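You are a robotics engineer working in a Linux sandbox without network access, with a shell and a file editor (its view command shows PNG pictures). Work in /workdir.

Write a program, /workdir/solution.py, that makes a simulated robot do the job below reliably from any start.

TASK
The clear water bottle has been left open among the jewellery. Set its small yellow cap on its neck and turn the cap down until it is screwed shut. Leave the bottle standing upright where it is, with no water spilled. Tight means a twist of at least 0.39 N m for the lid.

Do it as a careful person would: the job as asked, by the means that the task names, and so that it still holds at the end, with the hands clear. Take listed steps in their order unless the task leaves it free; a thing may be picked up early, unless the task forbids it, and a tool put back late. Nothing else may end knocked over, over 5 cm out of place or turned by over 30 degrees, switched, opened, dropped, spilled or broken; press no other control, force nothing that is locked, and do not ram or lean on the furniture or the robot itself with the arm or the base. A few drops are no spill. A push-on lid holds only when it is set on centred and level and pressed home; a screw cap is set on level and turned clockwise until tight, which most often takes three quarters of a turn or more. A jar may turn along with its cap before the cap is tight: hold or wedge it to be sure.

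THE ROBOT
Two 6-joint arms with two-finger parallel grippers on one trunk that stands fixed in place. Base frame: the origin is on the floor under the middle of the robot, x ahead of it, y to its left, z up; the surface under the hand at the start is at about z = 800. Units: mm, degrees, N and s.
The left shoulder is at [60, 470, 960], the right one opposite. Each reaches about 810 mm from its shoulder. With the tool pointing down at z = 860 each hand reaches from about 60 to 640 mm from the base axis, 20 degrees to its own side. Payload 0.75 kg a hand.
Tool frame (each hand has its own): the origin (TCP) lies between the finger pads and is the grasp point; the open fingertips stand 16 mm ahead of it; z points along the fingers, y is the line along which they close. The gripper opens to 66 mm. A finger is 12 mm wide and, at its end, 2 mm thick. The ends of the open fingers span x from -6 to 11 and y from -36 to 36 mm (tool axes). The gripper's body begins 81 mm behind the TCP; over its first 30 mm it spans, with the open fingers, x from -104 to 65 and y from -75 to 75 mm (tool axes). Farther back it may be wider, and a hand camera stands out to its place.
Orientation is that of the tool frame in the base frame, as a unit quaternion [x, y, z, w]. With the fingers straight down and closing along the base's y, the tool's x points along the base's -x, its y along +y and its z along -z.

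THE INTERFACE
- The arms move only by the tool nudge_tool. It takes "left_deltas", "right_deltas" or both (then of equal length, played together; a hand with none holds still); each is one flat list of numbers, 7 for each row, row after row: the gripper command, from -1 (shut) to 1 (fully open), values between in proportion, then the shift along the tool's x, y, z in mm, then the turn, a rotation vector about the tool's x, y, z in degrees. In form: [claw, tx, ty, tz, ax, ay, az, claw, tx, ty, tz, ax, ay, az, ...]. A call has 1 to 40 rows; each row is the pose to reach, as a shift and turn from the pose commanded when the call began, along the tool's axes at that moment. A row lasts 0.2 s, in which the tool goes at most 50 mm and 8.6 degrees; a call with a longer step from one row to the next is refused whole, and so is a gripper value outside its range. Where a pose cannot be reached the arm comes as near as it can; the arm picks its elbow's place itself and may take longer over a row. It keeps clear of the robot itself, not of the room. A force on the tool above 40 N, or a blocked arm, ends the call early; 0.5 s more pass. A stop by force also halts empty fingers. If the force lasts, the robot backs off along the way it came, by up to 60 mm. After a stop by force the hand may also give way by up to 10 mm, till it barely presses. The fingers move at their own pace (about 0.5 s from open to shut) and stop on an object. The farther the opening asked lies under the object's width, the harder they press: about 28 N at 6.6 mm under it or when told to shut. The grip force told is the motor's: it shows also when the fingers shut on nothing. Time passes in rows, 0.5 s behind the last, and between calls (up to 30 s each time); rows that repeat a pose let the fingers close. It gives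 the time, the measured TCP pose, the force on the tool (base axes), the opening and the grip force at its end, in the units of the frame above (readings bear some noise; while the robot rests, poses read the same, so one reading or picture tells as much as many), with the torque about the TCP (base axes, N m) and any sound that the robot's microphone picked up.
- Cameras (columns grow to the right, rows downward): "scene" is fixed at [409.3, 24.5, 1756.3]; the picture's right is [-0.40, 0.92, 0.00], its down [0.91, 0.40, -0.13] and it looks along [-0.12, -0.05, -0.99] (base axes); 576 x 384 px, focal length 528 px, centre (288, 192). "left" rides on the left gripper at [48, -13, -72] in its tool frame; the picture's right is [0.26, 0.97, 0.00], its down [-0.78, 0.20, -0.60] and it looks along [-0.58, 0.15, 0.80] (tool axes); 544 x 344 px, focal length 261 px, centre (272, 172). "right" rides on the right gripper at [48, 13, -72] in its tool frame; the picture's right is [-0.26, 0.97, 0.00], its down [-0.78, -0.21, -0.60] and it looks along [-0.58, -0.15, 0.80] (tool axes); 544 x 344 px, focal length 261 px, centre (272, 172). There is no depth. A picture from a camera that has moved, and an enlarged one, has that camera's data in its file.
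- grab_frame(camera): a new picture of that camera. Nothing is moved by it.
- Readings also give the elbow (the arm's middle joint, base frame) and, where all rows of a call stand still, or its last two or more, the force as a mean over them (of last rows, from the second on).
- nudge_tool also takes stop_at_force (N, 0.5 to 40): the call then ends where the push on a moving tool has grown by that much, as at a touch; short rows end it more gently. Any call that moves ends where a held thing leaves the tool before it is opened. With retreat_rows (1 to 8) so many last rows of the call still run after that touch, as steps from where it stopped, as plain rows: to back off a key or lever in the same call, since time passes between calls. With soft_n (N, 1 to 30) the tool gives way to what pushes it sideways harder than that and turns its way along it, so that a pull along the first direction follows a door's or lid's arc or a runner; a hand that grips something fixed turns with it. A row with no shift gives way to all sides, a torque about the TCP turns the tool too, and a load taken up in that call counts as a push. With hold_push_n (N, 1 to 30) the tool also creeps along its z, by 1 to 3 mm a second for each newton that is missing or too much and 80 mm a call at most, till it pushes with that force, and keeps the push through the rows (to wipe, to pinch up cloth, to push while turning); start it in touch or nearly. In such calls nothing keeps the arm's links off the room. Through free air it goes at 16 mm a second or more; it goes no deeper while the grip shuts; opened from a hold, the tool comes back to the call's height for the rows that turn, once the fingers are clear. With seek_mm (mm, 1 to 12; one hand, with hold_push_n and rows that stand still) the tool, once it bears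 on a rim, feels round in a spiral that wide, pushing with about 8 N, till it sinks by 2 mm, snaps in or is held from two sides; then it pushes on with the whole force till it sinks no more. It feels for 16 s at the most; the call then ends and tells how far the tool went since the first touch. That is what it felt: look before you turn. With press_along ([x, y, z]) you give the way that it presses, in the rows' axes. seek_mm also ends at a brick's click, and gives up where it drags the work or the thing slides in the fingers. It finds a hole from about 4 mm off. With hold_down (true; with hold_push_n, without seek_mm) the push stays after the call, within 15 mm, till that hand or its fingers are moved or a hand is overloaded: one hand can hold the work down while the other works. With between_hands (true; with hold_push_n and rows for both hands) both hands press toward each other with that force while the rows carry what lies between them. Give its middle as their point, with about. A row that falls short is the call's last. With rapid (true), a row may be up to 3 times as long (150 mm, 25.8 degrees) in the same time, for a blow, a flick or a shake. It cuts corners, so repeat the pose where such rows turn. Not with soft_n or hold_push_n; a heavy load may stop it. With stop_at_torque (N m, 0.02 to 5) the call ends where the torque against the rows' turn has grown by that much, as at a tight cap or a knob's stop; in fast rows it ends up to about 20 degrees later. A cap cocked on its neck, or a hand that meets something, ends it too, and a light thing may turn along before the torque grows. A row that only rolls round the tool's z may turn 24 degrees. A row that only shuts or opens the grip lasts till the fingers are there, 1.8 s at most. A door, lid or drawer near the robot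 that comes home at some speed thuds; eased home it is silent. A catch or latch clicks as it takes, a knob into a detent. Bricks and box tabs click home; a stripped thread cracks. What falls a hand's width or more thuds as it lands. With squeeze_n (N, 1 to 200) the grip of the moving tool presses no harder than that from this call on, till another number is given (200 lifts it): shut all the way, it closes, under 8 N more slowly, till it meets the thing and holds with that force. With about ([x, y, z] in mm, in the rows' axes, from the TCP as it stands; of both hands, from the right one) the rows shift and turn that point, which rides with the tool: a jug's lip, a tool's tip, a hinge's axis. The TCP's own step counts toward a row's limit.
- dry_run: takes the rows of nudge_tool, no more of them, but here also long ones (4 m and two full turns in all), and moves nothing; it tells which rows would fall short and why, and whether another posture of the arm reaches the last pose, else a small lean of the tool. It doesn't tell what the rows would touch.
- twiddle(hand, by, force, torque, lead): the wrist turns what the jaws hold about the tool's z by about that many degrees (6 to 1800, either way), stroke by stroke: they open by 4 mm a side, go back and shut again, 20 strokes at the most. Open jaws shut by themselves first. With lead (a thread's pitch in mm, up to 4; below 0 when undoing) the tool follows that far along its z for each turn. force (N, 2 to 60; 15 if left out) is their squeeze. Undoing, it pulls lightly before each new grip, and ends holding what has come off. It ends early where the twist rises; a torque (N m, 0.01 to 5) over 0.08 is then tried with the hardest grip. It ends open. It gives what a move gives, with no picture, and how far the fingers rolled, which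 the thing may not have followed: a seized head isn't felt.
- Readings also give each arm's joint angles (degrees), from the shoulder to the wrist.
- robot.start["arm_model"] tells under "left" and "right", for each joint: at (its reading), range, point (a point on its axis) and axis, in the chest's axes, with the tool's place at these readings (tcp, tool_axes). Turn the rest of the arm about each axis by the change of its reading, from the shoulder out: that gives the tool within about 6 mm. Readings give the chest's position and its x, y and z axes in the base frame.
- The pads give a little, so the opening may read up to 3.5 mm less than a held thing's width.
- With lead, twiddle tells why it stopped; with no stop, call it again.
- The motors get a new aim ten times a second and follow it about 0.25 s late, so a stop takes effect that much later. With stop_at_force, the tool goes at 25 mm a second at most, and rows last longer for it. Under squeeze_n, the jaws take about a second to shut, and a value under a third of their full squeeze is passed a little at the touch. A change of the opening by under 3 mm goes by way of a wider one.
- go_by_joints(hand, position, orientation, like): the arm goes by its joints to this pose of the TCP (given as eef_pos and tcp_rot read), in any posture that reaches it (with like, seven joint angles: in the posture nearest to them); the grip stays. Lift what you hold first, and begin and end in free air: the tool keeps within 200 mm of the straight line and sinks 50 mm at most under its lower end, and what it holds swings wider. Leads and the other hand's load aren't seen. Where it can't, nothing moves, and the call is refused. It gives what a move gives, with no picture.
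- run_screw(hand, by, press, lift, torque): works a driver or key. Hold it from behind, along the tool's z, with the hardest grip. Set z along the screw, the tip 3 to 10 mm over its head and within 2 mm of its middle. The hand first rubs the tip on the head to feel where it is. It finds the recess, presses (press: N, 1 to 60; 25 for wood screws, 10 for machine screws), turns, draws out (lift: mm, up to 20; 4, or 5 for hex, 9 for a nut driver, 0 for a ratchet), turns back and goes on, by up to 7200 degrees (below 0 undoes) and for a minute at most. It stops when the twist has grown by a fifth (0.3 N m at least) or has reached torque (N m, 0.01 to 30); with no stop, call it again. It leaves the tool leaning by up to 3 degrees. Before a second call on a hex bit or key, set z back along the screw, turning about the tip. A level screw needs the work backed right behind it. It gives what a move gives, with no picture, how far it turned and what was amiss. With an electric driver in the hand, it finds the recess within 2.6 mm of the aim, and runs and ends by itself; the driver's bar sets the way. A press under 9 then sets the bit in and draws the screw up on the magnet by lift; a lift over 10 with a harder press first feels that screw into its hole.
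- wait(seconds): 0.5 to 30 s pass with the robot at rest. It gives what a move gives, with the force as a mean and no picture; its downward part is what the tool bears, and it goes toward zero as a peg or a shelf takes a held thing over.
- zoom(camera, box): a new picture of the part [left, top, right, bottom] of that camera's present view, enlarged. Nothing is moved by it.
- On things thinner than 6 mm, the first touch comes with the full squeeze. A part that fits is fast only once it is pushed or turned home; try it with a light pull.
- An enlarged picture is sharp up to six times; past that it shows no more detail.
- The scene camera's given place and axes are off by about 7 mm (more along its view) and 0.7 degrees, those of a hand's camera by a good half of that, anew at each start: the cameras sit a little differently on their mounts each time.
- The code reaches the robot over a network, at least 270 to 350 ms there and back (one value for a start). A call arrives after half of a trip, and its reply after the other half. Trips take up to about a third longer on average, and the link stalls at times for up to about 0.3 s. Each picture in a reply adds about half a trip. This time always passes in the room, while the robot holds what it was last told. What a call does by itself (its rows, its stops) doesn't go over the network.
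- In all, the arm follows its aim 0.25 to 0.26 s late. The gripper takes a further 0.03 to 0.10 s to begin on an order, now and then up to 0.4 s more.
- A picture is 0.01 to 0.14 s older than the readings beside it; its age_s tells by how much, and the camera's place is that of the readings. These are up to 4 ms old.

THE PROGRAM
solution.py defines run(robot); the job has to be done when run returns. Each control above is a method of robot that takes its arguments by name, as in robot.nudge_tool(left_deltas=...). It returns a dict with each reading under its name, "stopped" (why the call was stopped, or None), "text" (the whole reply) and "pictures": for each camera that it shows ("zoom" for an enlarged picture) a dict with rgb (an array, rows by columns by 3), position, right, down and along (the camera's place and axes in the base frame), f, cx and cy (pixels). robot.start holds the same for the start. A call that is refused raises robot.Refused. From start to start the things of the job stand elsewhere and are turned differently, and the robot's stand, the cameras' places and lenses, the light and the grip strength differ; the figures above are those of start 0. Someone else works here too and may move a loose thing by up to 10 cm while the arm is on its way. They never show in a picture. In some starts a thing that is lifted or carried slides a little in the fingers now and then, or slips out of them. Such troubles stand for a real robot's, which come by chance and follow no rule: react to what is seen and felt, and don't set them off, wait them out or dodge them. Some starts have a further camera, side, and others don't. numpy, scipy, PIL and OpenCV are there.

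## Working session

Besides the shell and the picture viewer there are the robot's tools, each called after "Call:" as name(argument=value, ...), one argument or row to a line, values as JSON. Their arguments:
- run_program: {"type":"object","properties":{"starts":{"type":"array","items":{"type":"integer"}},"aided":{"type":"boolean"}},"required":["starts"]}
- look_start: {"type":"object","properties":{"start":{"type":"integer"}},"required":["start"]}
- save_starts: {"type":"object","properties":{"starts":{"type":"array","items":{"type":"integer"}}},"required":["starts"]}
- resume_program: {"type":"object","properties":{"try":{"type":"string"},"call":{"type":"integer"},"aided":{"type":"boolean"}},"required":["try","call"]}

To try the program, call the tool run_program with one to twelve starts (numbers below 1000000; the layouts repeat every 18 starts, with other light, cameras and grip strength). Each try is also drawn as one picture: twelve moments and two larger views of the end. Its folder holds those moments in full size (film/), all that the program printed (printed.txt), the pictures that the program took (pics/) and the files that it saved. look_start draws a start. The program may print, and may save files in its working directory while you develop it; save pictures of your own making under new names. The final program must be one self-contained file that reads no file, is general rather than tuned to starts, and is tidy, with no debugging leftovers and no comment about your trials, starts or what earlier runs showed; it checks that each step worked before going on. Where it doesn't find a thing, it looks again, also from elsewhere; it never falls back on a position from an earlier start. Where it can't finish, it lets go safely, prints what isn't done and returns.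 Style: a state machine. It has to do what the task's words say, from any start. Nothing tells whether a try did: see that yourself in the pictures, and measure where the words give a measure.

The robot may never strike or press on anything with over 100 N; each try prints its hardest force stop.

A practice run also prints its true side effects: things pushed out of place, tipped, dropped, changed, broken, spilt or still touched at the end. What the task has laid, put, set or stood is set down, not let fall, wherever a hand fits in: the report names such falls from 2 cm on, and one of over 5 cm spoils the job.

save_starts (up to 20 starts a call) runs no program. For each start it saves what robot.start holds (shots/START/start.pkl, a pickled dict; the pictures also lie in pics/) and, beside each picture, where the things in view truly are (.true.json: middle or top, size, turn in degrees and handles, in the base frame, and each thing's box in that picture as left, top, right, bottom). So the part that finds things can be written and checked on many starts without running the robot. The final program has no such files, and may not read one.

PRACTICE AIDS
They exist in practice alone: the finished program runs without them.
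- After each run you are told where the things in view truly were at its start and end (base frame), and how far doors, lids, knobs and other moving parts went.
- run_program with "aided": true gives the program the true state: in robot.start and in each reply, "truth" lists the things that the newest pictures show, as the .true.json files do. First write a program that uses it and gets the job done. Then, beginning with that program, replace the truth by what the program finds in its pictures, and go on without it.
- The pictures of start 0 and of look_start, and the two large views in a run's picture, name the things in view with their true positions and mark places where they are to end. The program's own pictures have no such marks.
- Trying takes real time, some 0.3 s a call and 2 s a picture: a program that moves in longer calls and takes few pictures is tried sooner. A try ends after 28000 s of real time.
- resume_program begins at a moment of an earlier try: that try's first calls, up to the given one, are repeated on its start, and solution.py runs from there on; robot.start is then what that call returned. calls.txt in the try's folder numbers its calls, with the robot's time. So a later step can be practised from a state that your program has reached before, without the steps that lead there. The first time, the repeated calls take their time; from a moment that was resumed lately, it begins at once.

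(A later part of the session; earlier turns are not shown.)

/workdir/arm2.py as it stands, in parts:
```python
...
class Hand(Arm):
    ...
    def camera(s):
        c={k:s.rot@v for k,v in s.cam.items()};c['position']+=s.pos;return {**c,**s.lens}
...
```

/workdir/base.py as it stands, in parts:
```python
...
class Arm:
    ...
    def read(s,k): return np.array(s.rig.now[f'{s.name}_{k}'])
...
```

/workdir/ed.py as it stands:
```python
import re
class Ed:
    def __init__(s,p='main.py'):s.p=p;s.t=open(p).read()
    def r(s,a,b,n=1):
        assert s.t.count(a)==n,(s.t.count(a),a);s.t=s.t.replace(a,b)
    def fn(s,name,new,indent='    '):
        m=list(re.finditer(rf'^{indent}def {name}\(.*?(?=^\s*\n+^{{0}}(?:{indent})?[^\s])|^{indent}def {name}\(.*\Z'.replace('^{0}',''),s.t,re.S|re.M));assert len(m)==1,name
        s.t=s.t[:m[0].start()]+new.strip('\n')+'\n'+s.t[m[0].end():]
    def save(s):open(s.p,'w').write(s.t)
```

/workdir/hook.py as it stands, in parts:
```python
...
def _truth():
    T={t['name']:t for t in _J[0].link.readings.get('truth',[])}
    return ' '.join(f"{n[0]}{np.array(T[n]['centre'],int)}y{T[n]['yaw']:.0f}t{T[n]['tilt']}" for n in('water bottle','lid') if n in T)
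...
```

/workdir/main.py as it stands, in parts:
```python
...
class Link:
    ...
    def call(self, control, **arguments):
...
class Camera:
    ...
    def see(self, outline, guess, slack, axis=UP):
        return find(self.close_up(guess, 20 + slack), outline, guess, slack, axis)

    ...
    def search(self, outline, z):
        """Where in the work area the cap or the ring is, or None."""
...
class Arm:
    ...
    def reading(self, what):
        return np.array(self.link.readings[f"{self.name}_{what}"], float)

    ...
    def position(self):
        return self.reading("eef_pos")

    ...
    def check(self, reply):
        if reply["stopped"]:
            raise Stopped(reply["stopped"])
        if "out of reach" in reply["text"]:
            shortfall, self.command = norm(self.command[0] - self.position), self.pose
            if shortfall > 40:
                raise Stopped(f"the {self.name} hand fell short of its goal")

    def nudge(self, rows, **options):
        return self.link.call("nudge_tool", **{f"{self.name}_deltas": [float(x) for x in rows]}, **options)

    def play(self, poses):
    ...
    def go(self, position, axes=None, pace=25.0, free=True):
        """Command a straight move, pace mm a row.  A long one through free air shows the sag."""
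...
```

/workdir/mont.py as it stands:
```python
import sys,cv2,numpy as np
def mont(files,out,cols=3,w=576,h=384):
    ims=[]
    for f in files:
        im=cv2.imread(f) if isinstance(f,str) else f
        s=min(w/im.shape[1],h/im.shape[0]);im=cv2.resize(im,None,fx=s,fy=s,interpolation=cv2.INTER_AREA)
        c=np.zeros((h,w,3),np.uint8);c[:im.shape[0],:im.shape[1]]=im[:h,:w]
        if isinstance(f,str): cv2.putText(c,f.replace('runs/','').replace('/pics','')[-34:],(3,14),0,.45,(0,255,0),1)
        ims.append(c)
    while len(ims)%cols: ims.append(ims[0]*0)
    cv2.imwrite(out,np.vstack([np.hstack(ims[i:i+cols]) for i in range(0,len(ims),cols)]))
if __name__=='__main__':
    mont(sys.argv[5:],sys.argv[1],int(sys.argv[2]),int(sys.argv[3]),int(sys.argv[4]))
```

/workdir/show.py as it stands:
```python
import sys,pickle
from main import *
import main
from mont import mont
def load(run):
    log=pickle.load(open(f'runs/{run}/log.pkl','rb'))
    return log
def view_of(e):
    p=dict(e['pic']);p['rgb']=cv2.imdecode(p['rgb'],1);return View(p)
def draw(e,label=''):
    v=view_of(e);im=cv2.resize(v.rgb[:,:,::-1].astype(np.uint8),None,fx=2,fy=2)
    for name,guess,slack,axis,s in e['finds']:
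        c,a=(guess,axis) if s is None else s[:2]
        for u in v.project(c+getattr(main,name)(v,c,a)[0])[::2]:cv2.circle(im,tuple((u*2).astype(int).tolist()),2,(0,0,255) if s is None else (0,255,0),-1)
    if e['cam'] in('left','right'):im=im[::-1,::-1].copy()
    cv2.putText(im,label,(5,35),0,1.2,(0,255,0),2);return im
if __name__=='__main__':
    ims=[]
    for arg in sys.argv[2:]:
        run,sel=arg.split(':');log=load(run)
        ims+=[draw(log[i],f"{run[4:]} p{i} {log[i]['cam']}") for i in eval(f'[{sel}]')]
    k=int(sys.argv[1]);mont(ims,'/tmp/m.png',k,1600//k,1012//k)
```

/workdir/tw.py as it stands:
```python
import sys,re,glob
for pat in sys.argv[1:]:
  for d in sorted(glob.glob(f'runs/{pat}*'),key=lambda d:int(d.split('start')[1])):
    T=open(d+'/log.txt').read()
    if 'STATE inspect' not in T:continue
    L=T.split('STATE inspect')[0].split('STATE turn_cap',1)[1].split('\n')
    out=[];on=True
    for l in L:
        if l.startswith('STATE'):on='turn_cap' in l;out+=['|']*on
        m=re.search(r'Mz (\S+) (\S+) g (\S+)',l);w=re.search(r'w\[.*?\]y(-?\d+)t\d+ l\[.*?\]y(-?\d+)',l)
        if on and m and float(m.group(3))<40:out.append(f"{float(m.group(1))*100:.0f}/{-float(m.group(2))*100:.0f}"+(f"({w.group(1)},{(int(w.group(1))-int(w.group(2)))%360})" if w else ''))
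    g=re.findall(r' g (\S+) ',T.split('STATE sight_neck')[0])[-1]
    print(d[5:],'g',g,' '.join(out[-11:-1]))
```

```bash
cd /workdir && python sm.py 026 && python tw.py 026 | sed -E 's/^026_//' | cut -c1-200; grep -B6 -A6 "passed its limit" runs/026_start140/log.txt | sed -E 's/ miss \[[^]]*\]//' | cut -c1-170
```

```text
start128  STD rt*5 OK | w[528, 60] d2,1 yaw-2 tilt1 MISS 1 oor 0 stop 0 seek 0 over 3 F31 H ['10.4'] | 298 degrees to 0.64 N m.
start129  STD rt*4 OK | w[415, 125] d0,1 yaw-6 tilt1 MISS 0 oor 0 stop 0 seek 0 over 4 F23 H ['10.6'] | 287 degrees to 0.61 N m.
start131  STD rt*7 OK | w[618, 89] d-1,-2 yaw-3 tilt1 MISS 0 oor 0 stop 0 seek 0 over 3 F31 H ['10.4'] | 293 degrees to 0.66 N m.
start132  STD rt*4 OK | w[474, 163] d-2,4 yaw0 tilt4 MISS 0 oor 0 stop 0 seek 1 over 14 F25 H ['10.4'] | 308 degrees to 0.65 N m.
start135  STD rt*1 r rt*4 OK | w[478, -3] d3,1 yaw-2 tilt2 MISS 1 oor 0 stop 0 seek 0 over 6 F32 H ['10.4'] | 287 degrees to 0.67 N m.
start136  STD rt*4 OK | w[437, 47] d1,2 yaw1 tilt1 MISS 0 oor 0 stop 0 seek 0 over 5 F33 H ['10.6'] | 279 degrees to 0.60 N m.
start137  STD rt*4 OK | w[495, 173] d0,1 yaw-5 tilt1 MISS 0 oor 0 stop 0 seek 0 over 3 F31 H ['10.4'] | 294 degrees to 0.63 N m.
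start139  loc pick carry hold relocate_bottle carry hold sight seat rt*6 OK | w[581, 111] d-2,1 yaw-3 tilt0 MISS 3 oor 0 stop 0 seek 0 over 3 F32 H ['10.6'] | 293 degrees to 0.59 N m.
start140  loc pick recover start_over STD rt*6 OK | w[513, 181] d0,-1 yaw-7 tilt1 MISS 0 oor 0 stop 1 seek 0 over 5 F24 H ['10.6'] | 263 degrees to 0.58 N m.
start141  STD rt*4 OK | w[477, -88] d0,-1 yaw-4 tilt2 MISS 0 oor 0 stop 0 seek 0 over 3 F21 H ['10.4'] | 285 degrees to 0.59 N m.
start142  STD rt*4 OK | w[486, 126] d-1,4 yaw3 tilt3 MISS 0 oor 0 stop 0 seek 1 over 5 F31 H ['10.4'] | 270 degrees to 0.59 N m.
start143  STD rt*4 OK | w[443, 82] d5,1 yaw-1 tilt1 MISS 1 oor 0 stop 0 seek 0 over 4 F25 H ['10.6'] | 290 degrees to 0.61 N m.
start128 g 51.2 27/1(-179,161) 6/-3(-179,160) | 26/-6(-179,171) 43/15(-179,181) 53/33(-179,185) 67/46(-179,188) 74/32(-180,191) 85/52(180,195) 86/41(180,198)
start129 g 51.5 23/4(82,75) -15/-8(82,75) | 50/11(81,84) 58/20(81,88) 72/32(81,92) 59/38(78,93) 72/40(76,95) 80/43(76,98) 80/43(75,99)
start131 g 58.1 22/-9(114,50) 27/-5(114,60) 28/14(114,69) -39/-19(113,68) | 10/-1(113,78) 42/4(113,88) 76/26(113,97) 94/43(113,101) 83/49(112,104)
start132 g 47.4 25/14(155,119) 18/12(155,129) 9/15(155,139) 45/14(155,149) 56/26(155,153) 66/25(155,156) 74/24(155,159) 87/20(154,161) 100/29(154,163) 97/37(154,167)
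start135 g 49.5 9/13(-116,209) 9/13(-116,220) 15/4(-116,230) 34/16(-116,240) 67/27(-116,250) 75/21(-117,251) -15/-7(-117,250) | 88/45(-117,260) 90/53(-117,264)
start136 g 55.3 46/12(59,98) 64/32(59,101) 62/26(59,103) 4/16(59,103) | 67/42(59,109) 64/26(59,109) 66/35(59,109) 71/52(59,109) 65/55(59,109)
start137 g 50.2 25/18(91,40) 24/3(91,40) | 21/16(91,51) 13/3(91,62) 7/-1(91,72) 39/5(91,82) 78/27(91,92) 87/39(89,94) 87/68(87,94)
start139 g 51.4 11/-1(51,18) 21/-3(51,29) 30/5(51,40) 58/25(51,49) 35/5(51,49) | 61/53(50,58) 63/49(49,59) 69/50(48,61) 87/62(48,63)
start140 g 59.9 20/-4(0,304) 25/14(0,315) 30/6(0,325) 49/19(0,329) 52/27(1,330) | 59/22(0,341) 74/37(0,344) 88/28(-1,347) 92/38(-5,346)
start141 g 51.4 19/17(-117,178) 27/8(-117,180) -21/-9(-117,181) | 25/1(-117,191) 41/15(-117,201) 69/20(-117,211) 74/28(-117,215) 79/40(-117,218) 76/44(-117,221)
start142 g 52.3 19/-0(88,32) 20/11(88,43) 28/11(88,54) 28/5(88,57) 9/-13(88,57) | 52/-6(88,67) 83/22(88,77) 89/30(88,81) 83/40(88,85)
start143 g 52.8 29/15(32,41) 24/3(32,48) 10/-12(32,48) | 32/7(32,58) 64/19(32,69) 72/35(32,73) 75/35(32,76) 81/44(32,78) 75/48(31,77)
#16 22.2 l [363.3 -73.3 818.9] e [3.4 0.4 7.2] h-36 F [2 -4 5] Mz 0.34 -0.05 g 65.9 q [66 43 84 -61 20 86] w[513 181 906]y2t0 l[370 -80 806]y-90t0
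 p10 left cap_ [370.5 -78.6 806.3] d [1.2 2. -0.6] tilt [3.2 5.] 0.79 1.00 tool [2.7 1.2 15.2]
#18 24.1 l [364.5 -75.8 818.6] e [-1.6 0. 7.2] h-36 F [-10 13 11] Mz 0.53 -0.01 g 65.9 q [66 44 83 -59 20 83] w[513 181 906]y2t0 l[370 -80 806]y-90t0
 p11 left cap_ [370.6 -78.8 806.4] d [0.1 -0.2 0.1] tilt [3. 5.] 0.74 0.97 tool [3.9 2.4 13.1]
#20 25.8 l [365.9 -76.8 818.8] e [-3.3 -1.5 8.1] h-36 F [-10 16 12] Mz 0.50 -0.02 g 65.9 q [66 44 83 -60 20 84] w[513 181 906]y2t0 l[370 -80 806]y-90t0
 p12 left cap_ [370.7 -78.8 806.3] d [0.1 -0.1 -0.1] tilt [3.3 5.] 0.76 0.96 tool [5.3 2.5 12.2]
#22 27.6 l [371.6 -73.6 818.6] e [0. 0. 0.] h-36 F [-1 5 2] Mz -0.36 0.03 g 50.7 q [66 44 82 -60 20 83] w[513 181 906]y2t0 l[371 -79 806]y-90t0 stops so far: 1, the harde
STATE recover 27.6 turned 0 twist 0.00 heads 54 -26 -74 drift [0. 0. 0.]
STATE start_over 27.6 turned 0 twist 0.00 heads 54 -26 -74 drift [0. 0. 0.]
#23 28.8 l [371.5 -75.1 819.8] e [-0.1 -1.5 1.2] h-36 F [3 -5 1] Mz 0.22 0.07 g 65.9 q [66 44 82 -61 20 85] w[513 181 906]y2t0 l[371 -79 806]y-90t0 stops so far: 1, the h
#24 31.8 l [368.4 -76.5 1062.3] e [-1.8 0.9 -18.4] h-36 F [0 2 -8] Mz -0.10 0.04 g 65.9 q [66 29 59 -21 52 39] w[513 181 906]y2t0 l[371 -79 806]y-90t0 stops so far: 1, th
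#25 34.6 l [300.6 228.6 1138.2] e [0.1 -1. -1.8] h-45 F [9 -10 7] Mz 0.04 0.01 g 65.9 q [45 -16 94 1 81 0] w[513 181 906]y2t0 l[371 -79 806]y-90t0 stops so far: 1, the ha
#26 35.8 r [301.5 -227.7 1135.9] e [0. 0.2 -0.2] h45 F [0 -1 1] Mz -0.02 0.07 g 65.9 q [45 -15 94 0 82 0] w[513 181 906]y2t0 l[371 -79 806]y-90t0 stops so far: 1, the har
```

```bash
cd /workdir && cat > an2.py <<'E'
import sys,re,glob,numpy as np
import matplotlib;matplotlib.use('Agg')
E
cat > an2.py <<'E'
import sys,re,glob,numpy as np
rows=[]
for pat in sys.argv[1:]:
  for d in sorted(glob.glob(f'runs/{pat}*'),key=lambda d:int(d.split('start')[1])):
    T=open(d+'/log.txt').read()
    if 'STATE inspect' not in T:continue
    def rel(l):
        w=re.search(r'w\[.*?\]y(-?\d+)t\d+ l\[.*?\]y(-?\d+)',l);return w and (int(w.group(1))-int(w.group(2)))
    pre,post=T.split('STATE regrip',1);a0=[rel(l) for l in pre.split('\n') if rel(l) is not None][-1]
    on=False;D=[]
    for l in post.split('\n'):
        if l.startswith('STATE'):on='turn_cap' in l;D=D[:-1] if D and D[-1][3] and not on and not l.count('finish') else D;D=[x[:3]+(0,) for x in D]
        m=re.search(r'Mz (\S+) (\S+) g (\S+)',l)
        if on and m and float(m.group(3))<40 and rel(l) is not None:D.append(((rel(l)-a0+20)%360-20,float(m.group(1)),-float(m.group(2)),1))
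    D=np.array(D);end=([rel(l) for l in post.split('\n') if rel(l) is not None][-1]-a0)%360
    free=D[D[:,0]<200];avg=D[:,1:3].mean(1);base=free[:,1:3].mean()
    k=avg>base+.13;k&=D[:,0]>215
    th0=np.median(D[k,0]-(avg[k]-base)/0.031)
    rows.append(f"{int(d.split('start')[1])%18:2d} {d[5:]} end {end} free {free[:,1].mean():.2f}/{free[:,2].mean():.2f} min {free[:,1:3].mean(1).min():.2f} th0 {th0:.0f} wind {end-th0:.0f} last {D[-2:,1].mean():.2f}/{D[-2:,2].mean():.2f}")
print('\n'.join(sorted(rows)))
E
python an2.py 018 019 026
```

```text
 0 019_start108 end 263 free 0.16/0.09 min 0.02 th0 246 wind 17 last 0.70/0.58
 1 019_start109 end 261 free 0.18/0.11 min 0.00 th0 246 wind 15 last 0.77/0.46
 2 019_start110 end 279 free 0.16/0.01 min 0.01 th0 258 wind 21 last 0.86/0.65
 2 026_start128 end 284 free 0.16/0.03 min 0.04 th0 262 wind 22 last 0.85/0.46
 3 018_start3 end 265 free 0.18/0.02 min -0.06 th0 246 wind 19 last 0.85/0.48
 3 026_start129 end 278 free 0.17/0.01 min -0.02 th0 259 wind 19 last 0.80/0.43
 4 019_start112 end 282 free 0.16/0.04 min 0.00 th0 263 wind 19 last 0.80/0.52
 5 018_start5 end 266 free 0.22/0.07 min 0.04 th0 249 wind 17 last 0.77/0.52
 5 026_start131 end 263 free 0.23/0.03 min -0.03 th0 245 wind 18 last 0.89/0.46
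 6 019_start114 end 265 free 0.20/0.12 min 0.07 th0 249 wind 16 last 0.84/0.40
 6 026_start132 end 281 free 0.19/0.05 min -0.04 th0 261 wind 20 last 0.98/0.33
 7 019_start115 end 276 free 0.15/0.06 min -0.01 th0 257 wind 19 last 0.72/0.55
 8 019_start116 end 281 free 0.15/0.07 min 0.05 th0 262 wind 19 last 0.77/0.56
 9 018_start9 end 264 free 0.16/0.06 min 0.02 th0 246 wind 18 last 0.75/0.46
 9 026_start135 end 270 free 0.17/0.06 min 0.06 th0 246 wind 24 last 0.89/0.49
10 018_start10 end 261 free 0.17/-0.07 min -0.06 th0 242 wind 19 last 0.82/0.47
10 026_start136 end 261 free 0.16/-0.07 min -0.09 th0 243 wind 18 last 0.68/0.54
11 019_start119 end 267 free 0.18/0.16 min 0.04 th0 250 wind 17 last 0.82/0.51
11 026_start137 end 275 free 0.16/0.09 min 0.01 th0 259 wind 16 last 0.87/0.54
12 019_start120 end 283 free 0.22/0.02 min 0.03 th0 263 wind 20 last 0.79/0.55
13 019_start121 end 275 free 0.19/0.04 min -0.01 th0 258 wind 17 last 0.90/0.37
13 026_start139 end 280 free 0.21/0.04 min -0.00 th0 261 wind 19 last 0.78/0.56
14 019_start122 end 277 free 0.22/0.04 min -0.08 th0 257 wind 20 last 0.85/0.55
14 026_start140 end 261 free 0.26/0.14 min 0.09 th0 248 wind 13 last 0.90/0.33
15 018_start15 end 280 free 0.18/-0.02 min -0.02 th0 261 wind 19 last 0.86/0.51
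15 026_start141 end 267 free 0.17/0.01 min -0.01 th0 249 wind 18 last 0.78/0.42
16 019_start124 end 276 free 0.17/0.02 min -0.06 th0 260 wind 16 last 0.79/0.51
16 026_start142 end 265 free 0.18/0.05 min 0.03 th0 247 wind 18 last 0.86/0.35
17 018_start17 end 278 free 0.18/0.00 min 0.00 th0 262 wind 16 last 0.79/0.40
17 026_start143 end 278 free 0.18/0.03 min 0.01 th0 262 wind 16 last 0.78/0.46
```

```bash
cd /workdir && F='s/ Mz \S+ \S+//; s/ q \[[^]]*\]//; s/^#([0-9]+) \S+/\1/; s/ g \S+//; s/y-?[0-9]+t/t/g'; sed -n '/STATE seat_cap/,/STATE regrip/p' runs/026_start132/log.txt | grep -v " p[0-9]" | sed -E "$F" | cut -c1-150 | paste - - | head -18; grep -B2 "STATE sight_neck" runs/026_start132/log.txt | sed -E "$F" | cut -c1-130;  grep MISS runs/026_start139/log.txt runs/026_start135/log.txt | cut -c1-100
```

```text
STATE seat_cap 66.7 turned 0 twist 0.00 heads 81 1 -79 drift [0. 0. 0.]	 OVER 11.3 33.9 ang 3.2
47 l [473.5 178.5 1029.4] miss [-3. -0.3 -1.2] e [-4.4 0.5 1.] h-37 F [-13 7 -5] w[474 165 907]t1 l[471 169 1025]t1	 OVER 3.6 24.8 ang 0.9
49 l [476.2 175.5 1027.8] miss [-0.4 -1. -0.2] e [-2.5 2.6 1.] h-38 F [-13 8 -4] w[474 165 907]t1 l[474 165 1023]t1	 OVER 2.4 21.8 ang 0.6
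51 l [474.6 177.4 1033.1] miss [-1.2 -0.5 3.5] e [2.6 -2.6 -8.] h-38 F [12 -10 -1] w[474 165 907]t1 l[472 168 1028]t1	 OVER 2.0 27.8 ang 0.3
53 l [473.9 176.9 1025.1] miss [-2.4 -0. -3.6] e [-1.2 -0.6 4.6] h-39 F [-6 1 2] w[474 165 907]t1 l[471 167 1020]t2	 OVER 2.2 19.5 ang 0.5
55 l [476.9 175.9 1031.2] miss [0.6 -0.9 2.3] e [-2.6 0.2 0.2] h-39 F [-12 7 -5] w[474 165 907]t1 l[474 166 1026]t1	 OVER 1.5 26.2 ang 0.4
57 l [477.1 175.7 1024.2] miss [2.3 -1.2 7.1] e [2.4 -1.5 12.4] h-39 F [9 -7 13] w[475 164 907]t1 l[474 165 1019]t1	 OVER 0.7 18.9 ang 1.5
59 l [472.6 179.5 1018.5] e [-2.1 2.3 6.7] h-40 F [-9 -6 6] w[472 167 907]t2 l[470 169 1014]t2 the left tool went since the first touch: [-3.8, 3.0, -	60 l [478.2 190.7 1037.3] e [-0.4 13.5 -29.3] h-39 F [0 0 -8] w[469 167 908]t4 l[477 182 1032]t4
SWING	61 l [478.4 191.4 1035.9] e [-0.2 14.2 -30.7] h-39 F [1 0 6] w[469 167 908]t3 l[477 183 1030]t4
 OVER 10.4 28.8 ang 4.8	63 l [469.2 182.2 1027.4] miss [-3.6 -0.6 -7.] e [0.8 0.8 -14.2] h-39 F [12 -6 4] w[469 167 908]t3 l[467 173 1022]t5
 OVER 4.1 20.4 ang 4.2	65 l [469.9 180.2 1027.4] miss [-4. -2.3 -2.8] e [-3.1 -0.6 -2.] h-39 F [-13 5 -2] w[470 166 908]t3 l[468 172 1021]t4
 OVER 5.1 19.0 ang 1.8	67 l [475.1 182.5 1028.] miss [-0.8 2. -6.4] e [-4.4 0.8 -6.9] h-39 F [-14 7 -5] w[470 166 908]t3 l[473 175 1021]t4
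 OVER 3.6 20.1 ang 0.6	69 l [477.3 177.6 1027.6] miss [0.9 -1.6 -3.8] e [-1. 3.6 -7.9] h-39 F [-13 9 -5] w[470 166 908]t3 l[475 169 1020]t5
 OVER 2.4 19.2 ang 0.7	71 l [476.5 178.1 1029.7] miss [0. -1.5 -2.3] e [-0.3 0.4 -24.5] h-39 F [0 1 -10] w[470 166 908]t3 l[474 170 1023]t5
 OVER 1.0 21.8 ang 0.3	73 l [475.5 179. 1021.1] miss [0.4 0.2 1.1] e [1.7 0. -17.4] h-40 F [15 -10 4] w[470 166 908]t3 l[473 171 1014]t3
 OVER 0.9 12.6 ang 2.6 H13.4 D[-0.3 0. 0.1]	76 l [474.9 179.2 1021.2] miss [-0.6 0.2 -0.4] e [-1.3 3.2 -14.9] h-40 F [-10 8 -10] w[470 166 908]t3 l[473 171 1014]t3
77 l [474.8 179.1 1021.1] e [-1.4 3.1 -15.] h-39 F [5 -2 4] w[470 166 908]t3 l[473 171 1014]t3	78 l [449. 196.9 1033.7] miss [0.1 -1.7 -1.5] e [3.1 -0.4 -15.9] h-40 F [13 -7 2] w[470 166 908]t3 l[473 171 1014]t3
STATE regrip 127.9 turned 0 twist 0.00 heads 81 1 -79 drift [0. 0. 0.]	
38 r [446.7 173.9 949.7] e [1.3 -1.2 -28.6] h85 F [3 6 0] w[473 163 907]t0 l[439 272 1064]t1
39 r [448.2 176.2 949.7] miss [1.5 2.3 24.] e [0.2 0.3 0.5] h85 F [-13 -16 10] w[474 165 907]t1 l[439 272 1065]t1
STATE sight_neck 60.1 turned 0 twist 0.00 heads 81 1 -79 drift [0. 0. 0.]
runs/026_start139/log.txt: p14 right ring MISS [639.8 117.9 1004.2]
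runs/026_start139/log.txt: p16 scene ring MISS [235.3 270.4 1005.2]
runs/026_start139/log.txt: p17 scene ring MISS [227.4 273.7 990.3]
runs/026_start135/log.txt: p12 left cap_ MISS [471. 123.7 1068.2]
```

```bash
cd /workdir && for d in 026_start132 026_start142 019_start110 019_start124 018_start3; do grep -h "first touch" runs/$d/log.txt | sed -E 's/^(#[0-9]+ \S+).* l\[/\1 l[/' | cut -c1-330; done; sed -n '/STATE hold_bottle/,/STATE relocate/p' runs/026_start139/log.txt | head -9 | sed -E 's/ Mz \S+ \S+//; s/ e \[[^]]*\]//; s/ l\[.*//' | cut -c1-150; python show.py 3 026_start139:13,14; sed -n 57,60p runs/026_start132/calls.txt
```

```text
#59 102.8 l[470 169 1014]y-90t2 the left tool went since the first touch: [-3.8, 3.0, -0.1]
#52 94.6 l[483 131 1013]y-91t2 the left tool went since the first touch: [-4.1, 3.0, -0.2]
#49 89.5 l[532 63 1013]y-90t1 the left tool went since the first touch: [-0.2, -0.7, -7.3] stopped in row 10 (left hand): it sank and bears again, or is held from two sides; the commanded pose is now the measured one
#59 98.9 l[487 128 1013]y-94t0 the left tool went since the first touch: [1.0, -0.5, -6.2] stopped in row 7 (left hand): it sank and bears again, or is held from two sides; the commanded pose is now the measured one
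#47 84.6 l[419 119 1019]y-98t2 the left tool went since the first touch: [1.0, -5.9, -0.6]
STATE hold_bottle 34.7 turned 0 twist 0.00 heads 61 -20 -74 drift [0. 0. 0.]
SWING
#23 39.9 r [405.2 -80.3 1017.5] h48 F [3 1 7] g 66.0 q [48 12 126 0 -47 0] w[581 111 906]y51t0
 p12 scene ring [586.2 122.2 1041.5] d [1.8 -0.8 42.] tilt [-2.8 0.9] 0.98 0.93
#25 43.0 r [526.7 25.8 979.] miss [-1.1 2.9 -20.5] h61 F [-15 -12 3] g 66.0 q [41 40 83 -34 -36 28] w[581 111 906]y51t0
 p13 right ring [639.8 117.9 1004.2] d [55.4 -5.1 4.7] tilt [0.4 -3.5] 0.84 0.85 tool [-29.7 -53.3 134.9]
#27 47.4 r [608. 86.1 1007.7] miss [-0.2 0.2 -2.5] h46 F [-22 -23 1] g 66.0 q [45 58 43 -1 -11 3] w[581 111 906]y51t0
 p14 right ring MISS [639.8 117.9 1004.2]
STATE relocate_bottle 47.4 turned 0 twist 0.00 heads 61 -36 -74 drift [0. 0. 0.]
57 84.1 s nudge_tool
58 84.4 s zoom
59 102.8 s nudge_tool
60 104.2 s nudge_tool
```

View /tmp/m.png

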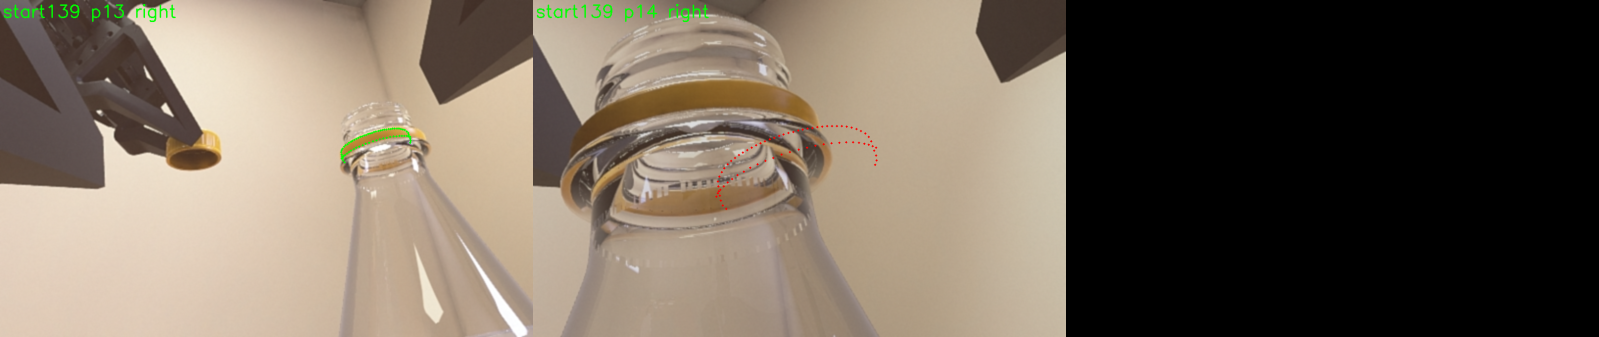

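```bash
cd /workdir && cp main.py main_v4.py && python - <<'E'
from ed import Ed
e=Ed()
e.r("for short in (45, 0, 0, 0):","for short, slack in ((85, 30.0), (45, 18.0), (0, 13.0), (0, 13.0), (0, 13.0)):")
e.r("ring = arm.camera.see(ring_outline, ring.centre, 13.0, axis)","ring = arm.camera.see(ring_outline, ring.centre, slack, axis)")
e.fn('swing','''
    def swing(self, position, axes, posture=None):
        """Go by the joints, which takes the wrist through its straight position; else go straight."""
        try:
            reply = self.link.call("go_by_joints", hand=self.name, position=position.tolist(),
                                   orientation=Rotation.from_matrix(axes).as_quat().tolist(),
                                   like=posture or self.easy_posture)
        except self.link.robot.Refused:
            self.go(position, axes)
        else:
            self.check(reply)
            self.command = (position, axes)
''')
e.fn('feel_in','''
    def feel_in(self, direction):
        """Press lightly along a direction, feeling round until what is held sinks in."""
        along = self.command[1].T @ direction
        reply = self.nudge([self.claw, 0, 0, 0, 0, 0, 0] * 10, hold_push_n=5, seek_mm=5, press_along=along.tolist())
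        if not reply["stopped"]:
            self.swing(*self.pose, self.posture)  # the command has crept; this sets it anew
''')
e.r('''    @property
    def opening(self):''','''    @property
    def posture(self):
        return self.reading("joint angles").tolist()

    @property
    def opening(self):''')
e.r('abs(self.reading("joint angles")[4])','abs(self.posture[4])')
e.r('arm.easy_posture = arm.reading("joint angles").tolist()','arm.easy_posture = arm.posture')
e.r('''TIGHT = 0.39
TWIST_AIM = 0.56
TWIST_RISING = 0.28
''','''# Twists beyond what the wrists read while the cap runs freely.
TIGHT = 0.39
TWIST_AIM = 0.48
TWIST_RISING = 0.18
''')
e.r('''        self.turned = self.twist = 0.0
''','''        self.turned = self.twist = 0.0
        self.moments = []                   # the wrists' readings of the twist so far
''')
e.r('''    def note_grasp(self, arm, cap):''','''    def read_twist(self):
        """The twist on the cap.  Joint friction adds to the turning wrist's reading and takes from the other's."""
        self.moments.append((self.capper.reading("moment")[2] - self.holder.reading("moment")[2]) / 2)
        return self.moments[-1] - np.clip(np.median(self.moments[:16]), 0.05, 0.2)

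    def note_grasp(self, arm, cap):''')
e.r('''            # Joint friction adds to the turning wrist's reading and takes from the holding one's.
            twists.append((arm.reading("moment")[2] - self.holder.reading("moment")[2]) / 2)
''','''            twists.append(self.read_twist())
''')
e.r("self.twist > TIGHT + 0.05","self.twist > TIGHT",2)
e.save()
E
cat main.py hook.py > solution.py; cat >> solution.py <<'E'
def EXP(j):
    l,r=j.arms
    def rep(t):print(t,l.position,l.reading('contact_force').round(),l.opening,r.position,r.opening,_truth())
    rep('start');l.swing(*l.pose,l.posture);rep('swung');print(_TXT[-2][:20],j.link.readings['text'][:60]);l.play([l.command]*3);rep('rest')
E
```

```text
(no output)
```

Call:
resume_program(
  try="026_start132",
  call=59,
  aided=true,
)

```text
start 132: the program ran to its end; ended at 108 s after 7 calls; force stops 0; side effects: water bottle is still touched; water bottle/cap is still touched; picture: runs/027_start132/film.png
truly, at the start (base frame, mm): water bottle middle [474.0, 163.0, 906.0], turned 154.0 degrees; lid middle [420.0, -80.0, 806.0], turned -90.0 degrees; dull gold band middle [585.0, 305.0, 805.0], turned -80.0 degrees; green ring dish middle [600.0, 290.0, 809.0], turned -90.0 degrees
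truly, at the end (base frame, mm): water bottle middle [472.0, 167.0, 907.0], turned 155.0 degrees; lid middle [470.0, 170.0, 1014.0], turned -91.0 degrees; dull silver twist ring middle [612.0, 272.0, 805.0], turned -30.0 degrees; green ring dish middle [600.0, 290.0, 809.0], turned -90.0 degrees; dull gold band middle [585.0, 305.0, 805.0], turned -80.0 degrees; scale tare key middle [548.0, 414.0, 819.0], slid to -0.0 (shut 0.0, open 2.0); jewellery scale middle [595.0, 450.0, 811.0], turned -90.0 degrees; cleaning basket middle [780.0, 235.0, 824.0], turned -90.0 degrees; bracelet display block middle [668.0, -182.0, 827.0], turned -90.0 degrees; white ring dish middle [860.0, 110.0, 809.0], turned -90.0 degrees; cleaner lid middle [807.0, 420.0, 894.0], turned to -0.0 degrees (shut 0.0, open 105.0); ultrasonic cleaner middle [795.0, 420.0, 845.0], turned -90.0 degrees
truly, parts that move: scale tare key slides from 0 (shut) to 2 (open) mm: -0 at the start, -0 to -0 on the way, -0 at the end; cleaning drawer slides from 0 (shut) to 280 (open) mm: 0 at the start, 0 to 0 on the way, 0 at the end; cleaner start key slides from 0 (shut) to 2 (open) mm: -0 at the start, -0 to -0 on the way, -0 at the end; cleaner lid turns from 0 (shut) to 105 (open) degrees: -0 at the start, -0 to -0 on the way, -0 at the end
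start [ 472.6  179.7 1018.3] [-7. -6.  7.] 30.4 [444.5 178.9 950.8] 46.7 w[472 167 907]y155t2 l[ 470  170 1014]y-91t2
swung [ 472.6  179.8 1018.2] [0. 0. 6.] 30.2 [444.6 178.9 950.8] 46.7 w[472 167 907]y155t2 l[ 470  170 1014]y-91t2
SWING time: 106.9
left_eef_pos: [472.6, 179.8, 1018.2]
left_tcp_ro
rest [ 472.6  179.7 1018.2] [ 0. -1.  6.] 30.4 [444.6 178.8 950.8] 46.7 w[472 167 907]y155t2 l[ 470  170 1014]y-91t2
```

```bash
cd /workdir && python - <<'E'
from ed import Ed
e=Ed()
e.r('''            print("Not confirmed: no fixed camera shows the cap over the bottle's place.")
        print(f"Done: the cap is screwed home, turned {self.turned:.0f} degrees to {self.twist:.2f} N m.")
''','''            print("Not confirmed: the cap was turned tight, but no fixed camera shows it over the bottle's place.")
        else:
            print(f"Done: the cap is screwed home, turned {self.turned:.0f} degrees to {self.twist:.2f} N m.")
''')
e.save()
E
cat main.py hook.py > solution.py; python -c "import solution"; awk 'length>120{print FILENAME": "FNR}' main.py
```

```text
(no output)
```

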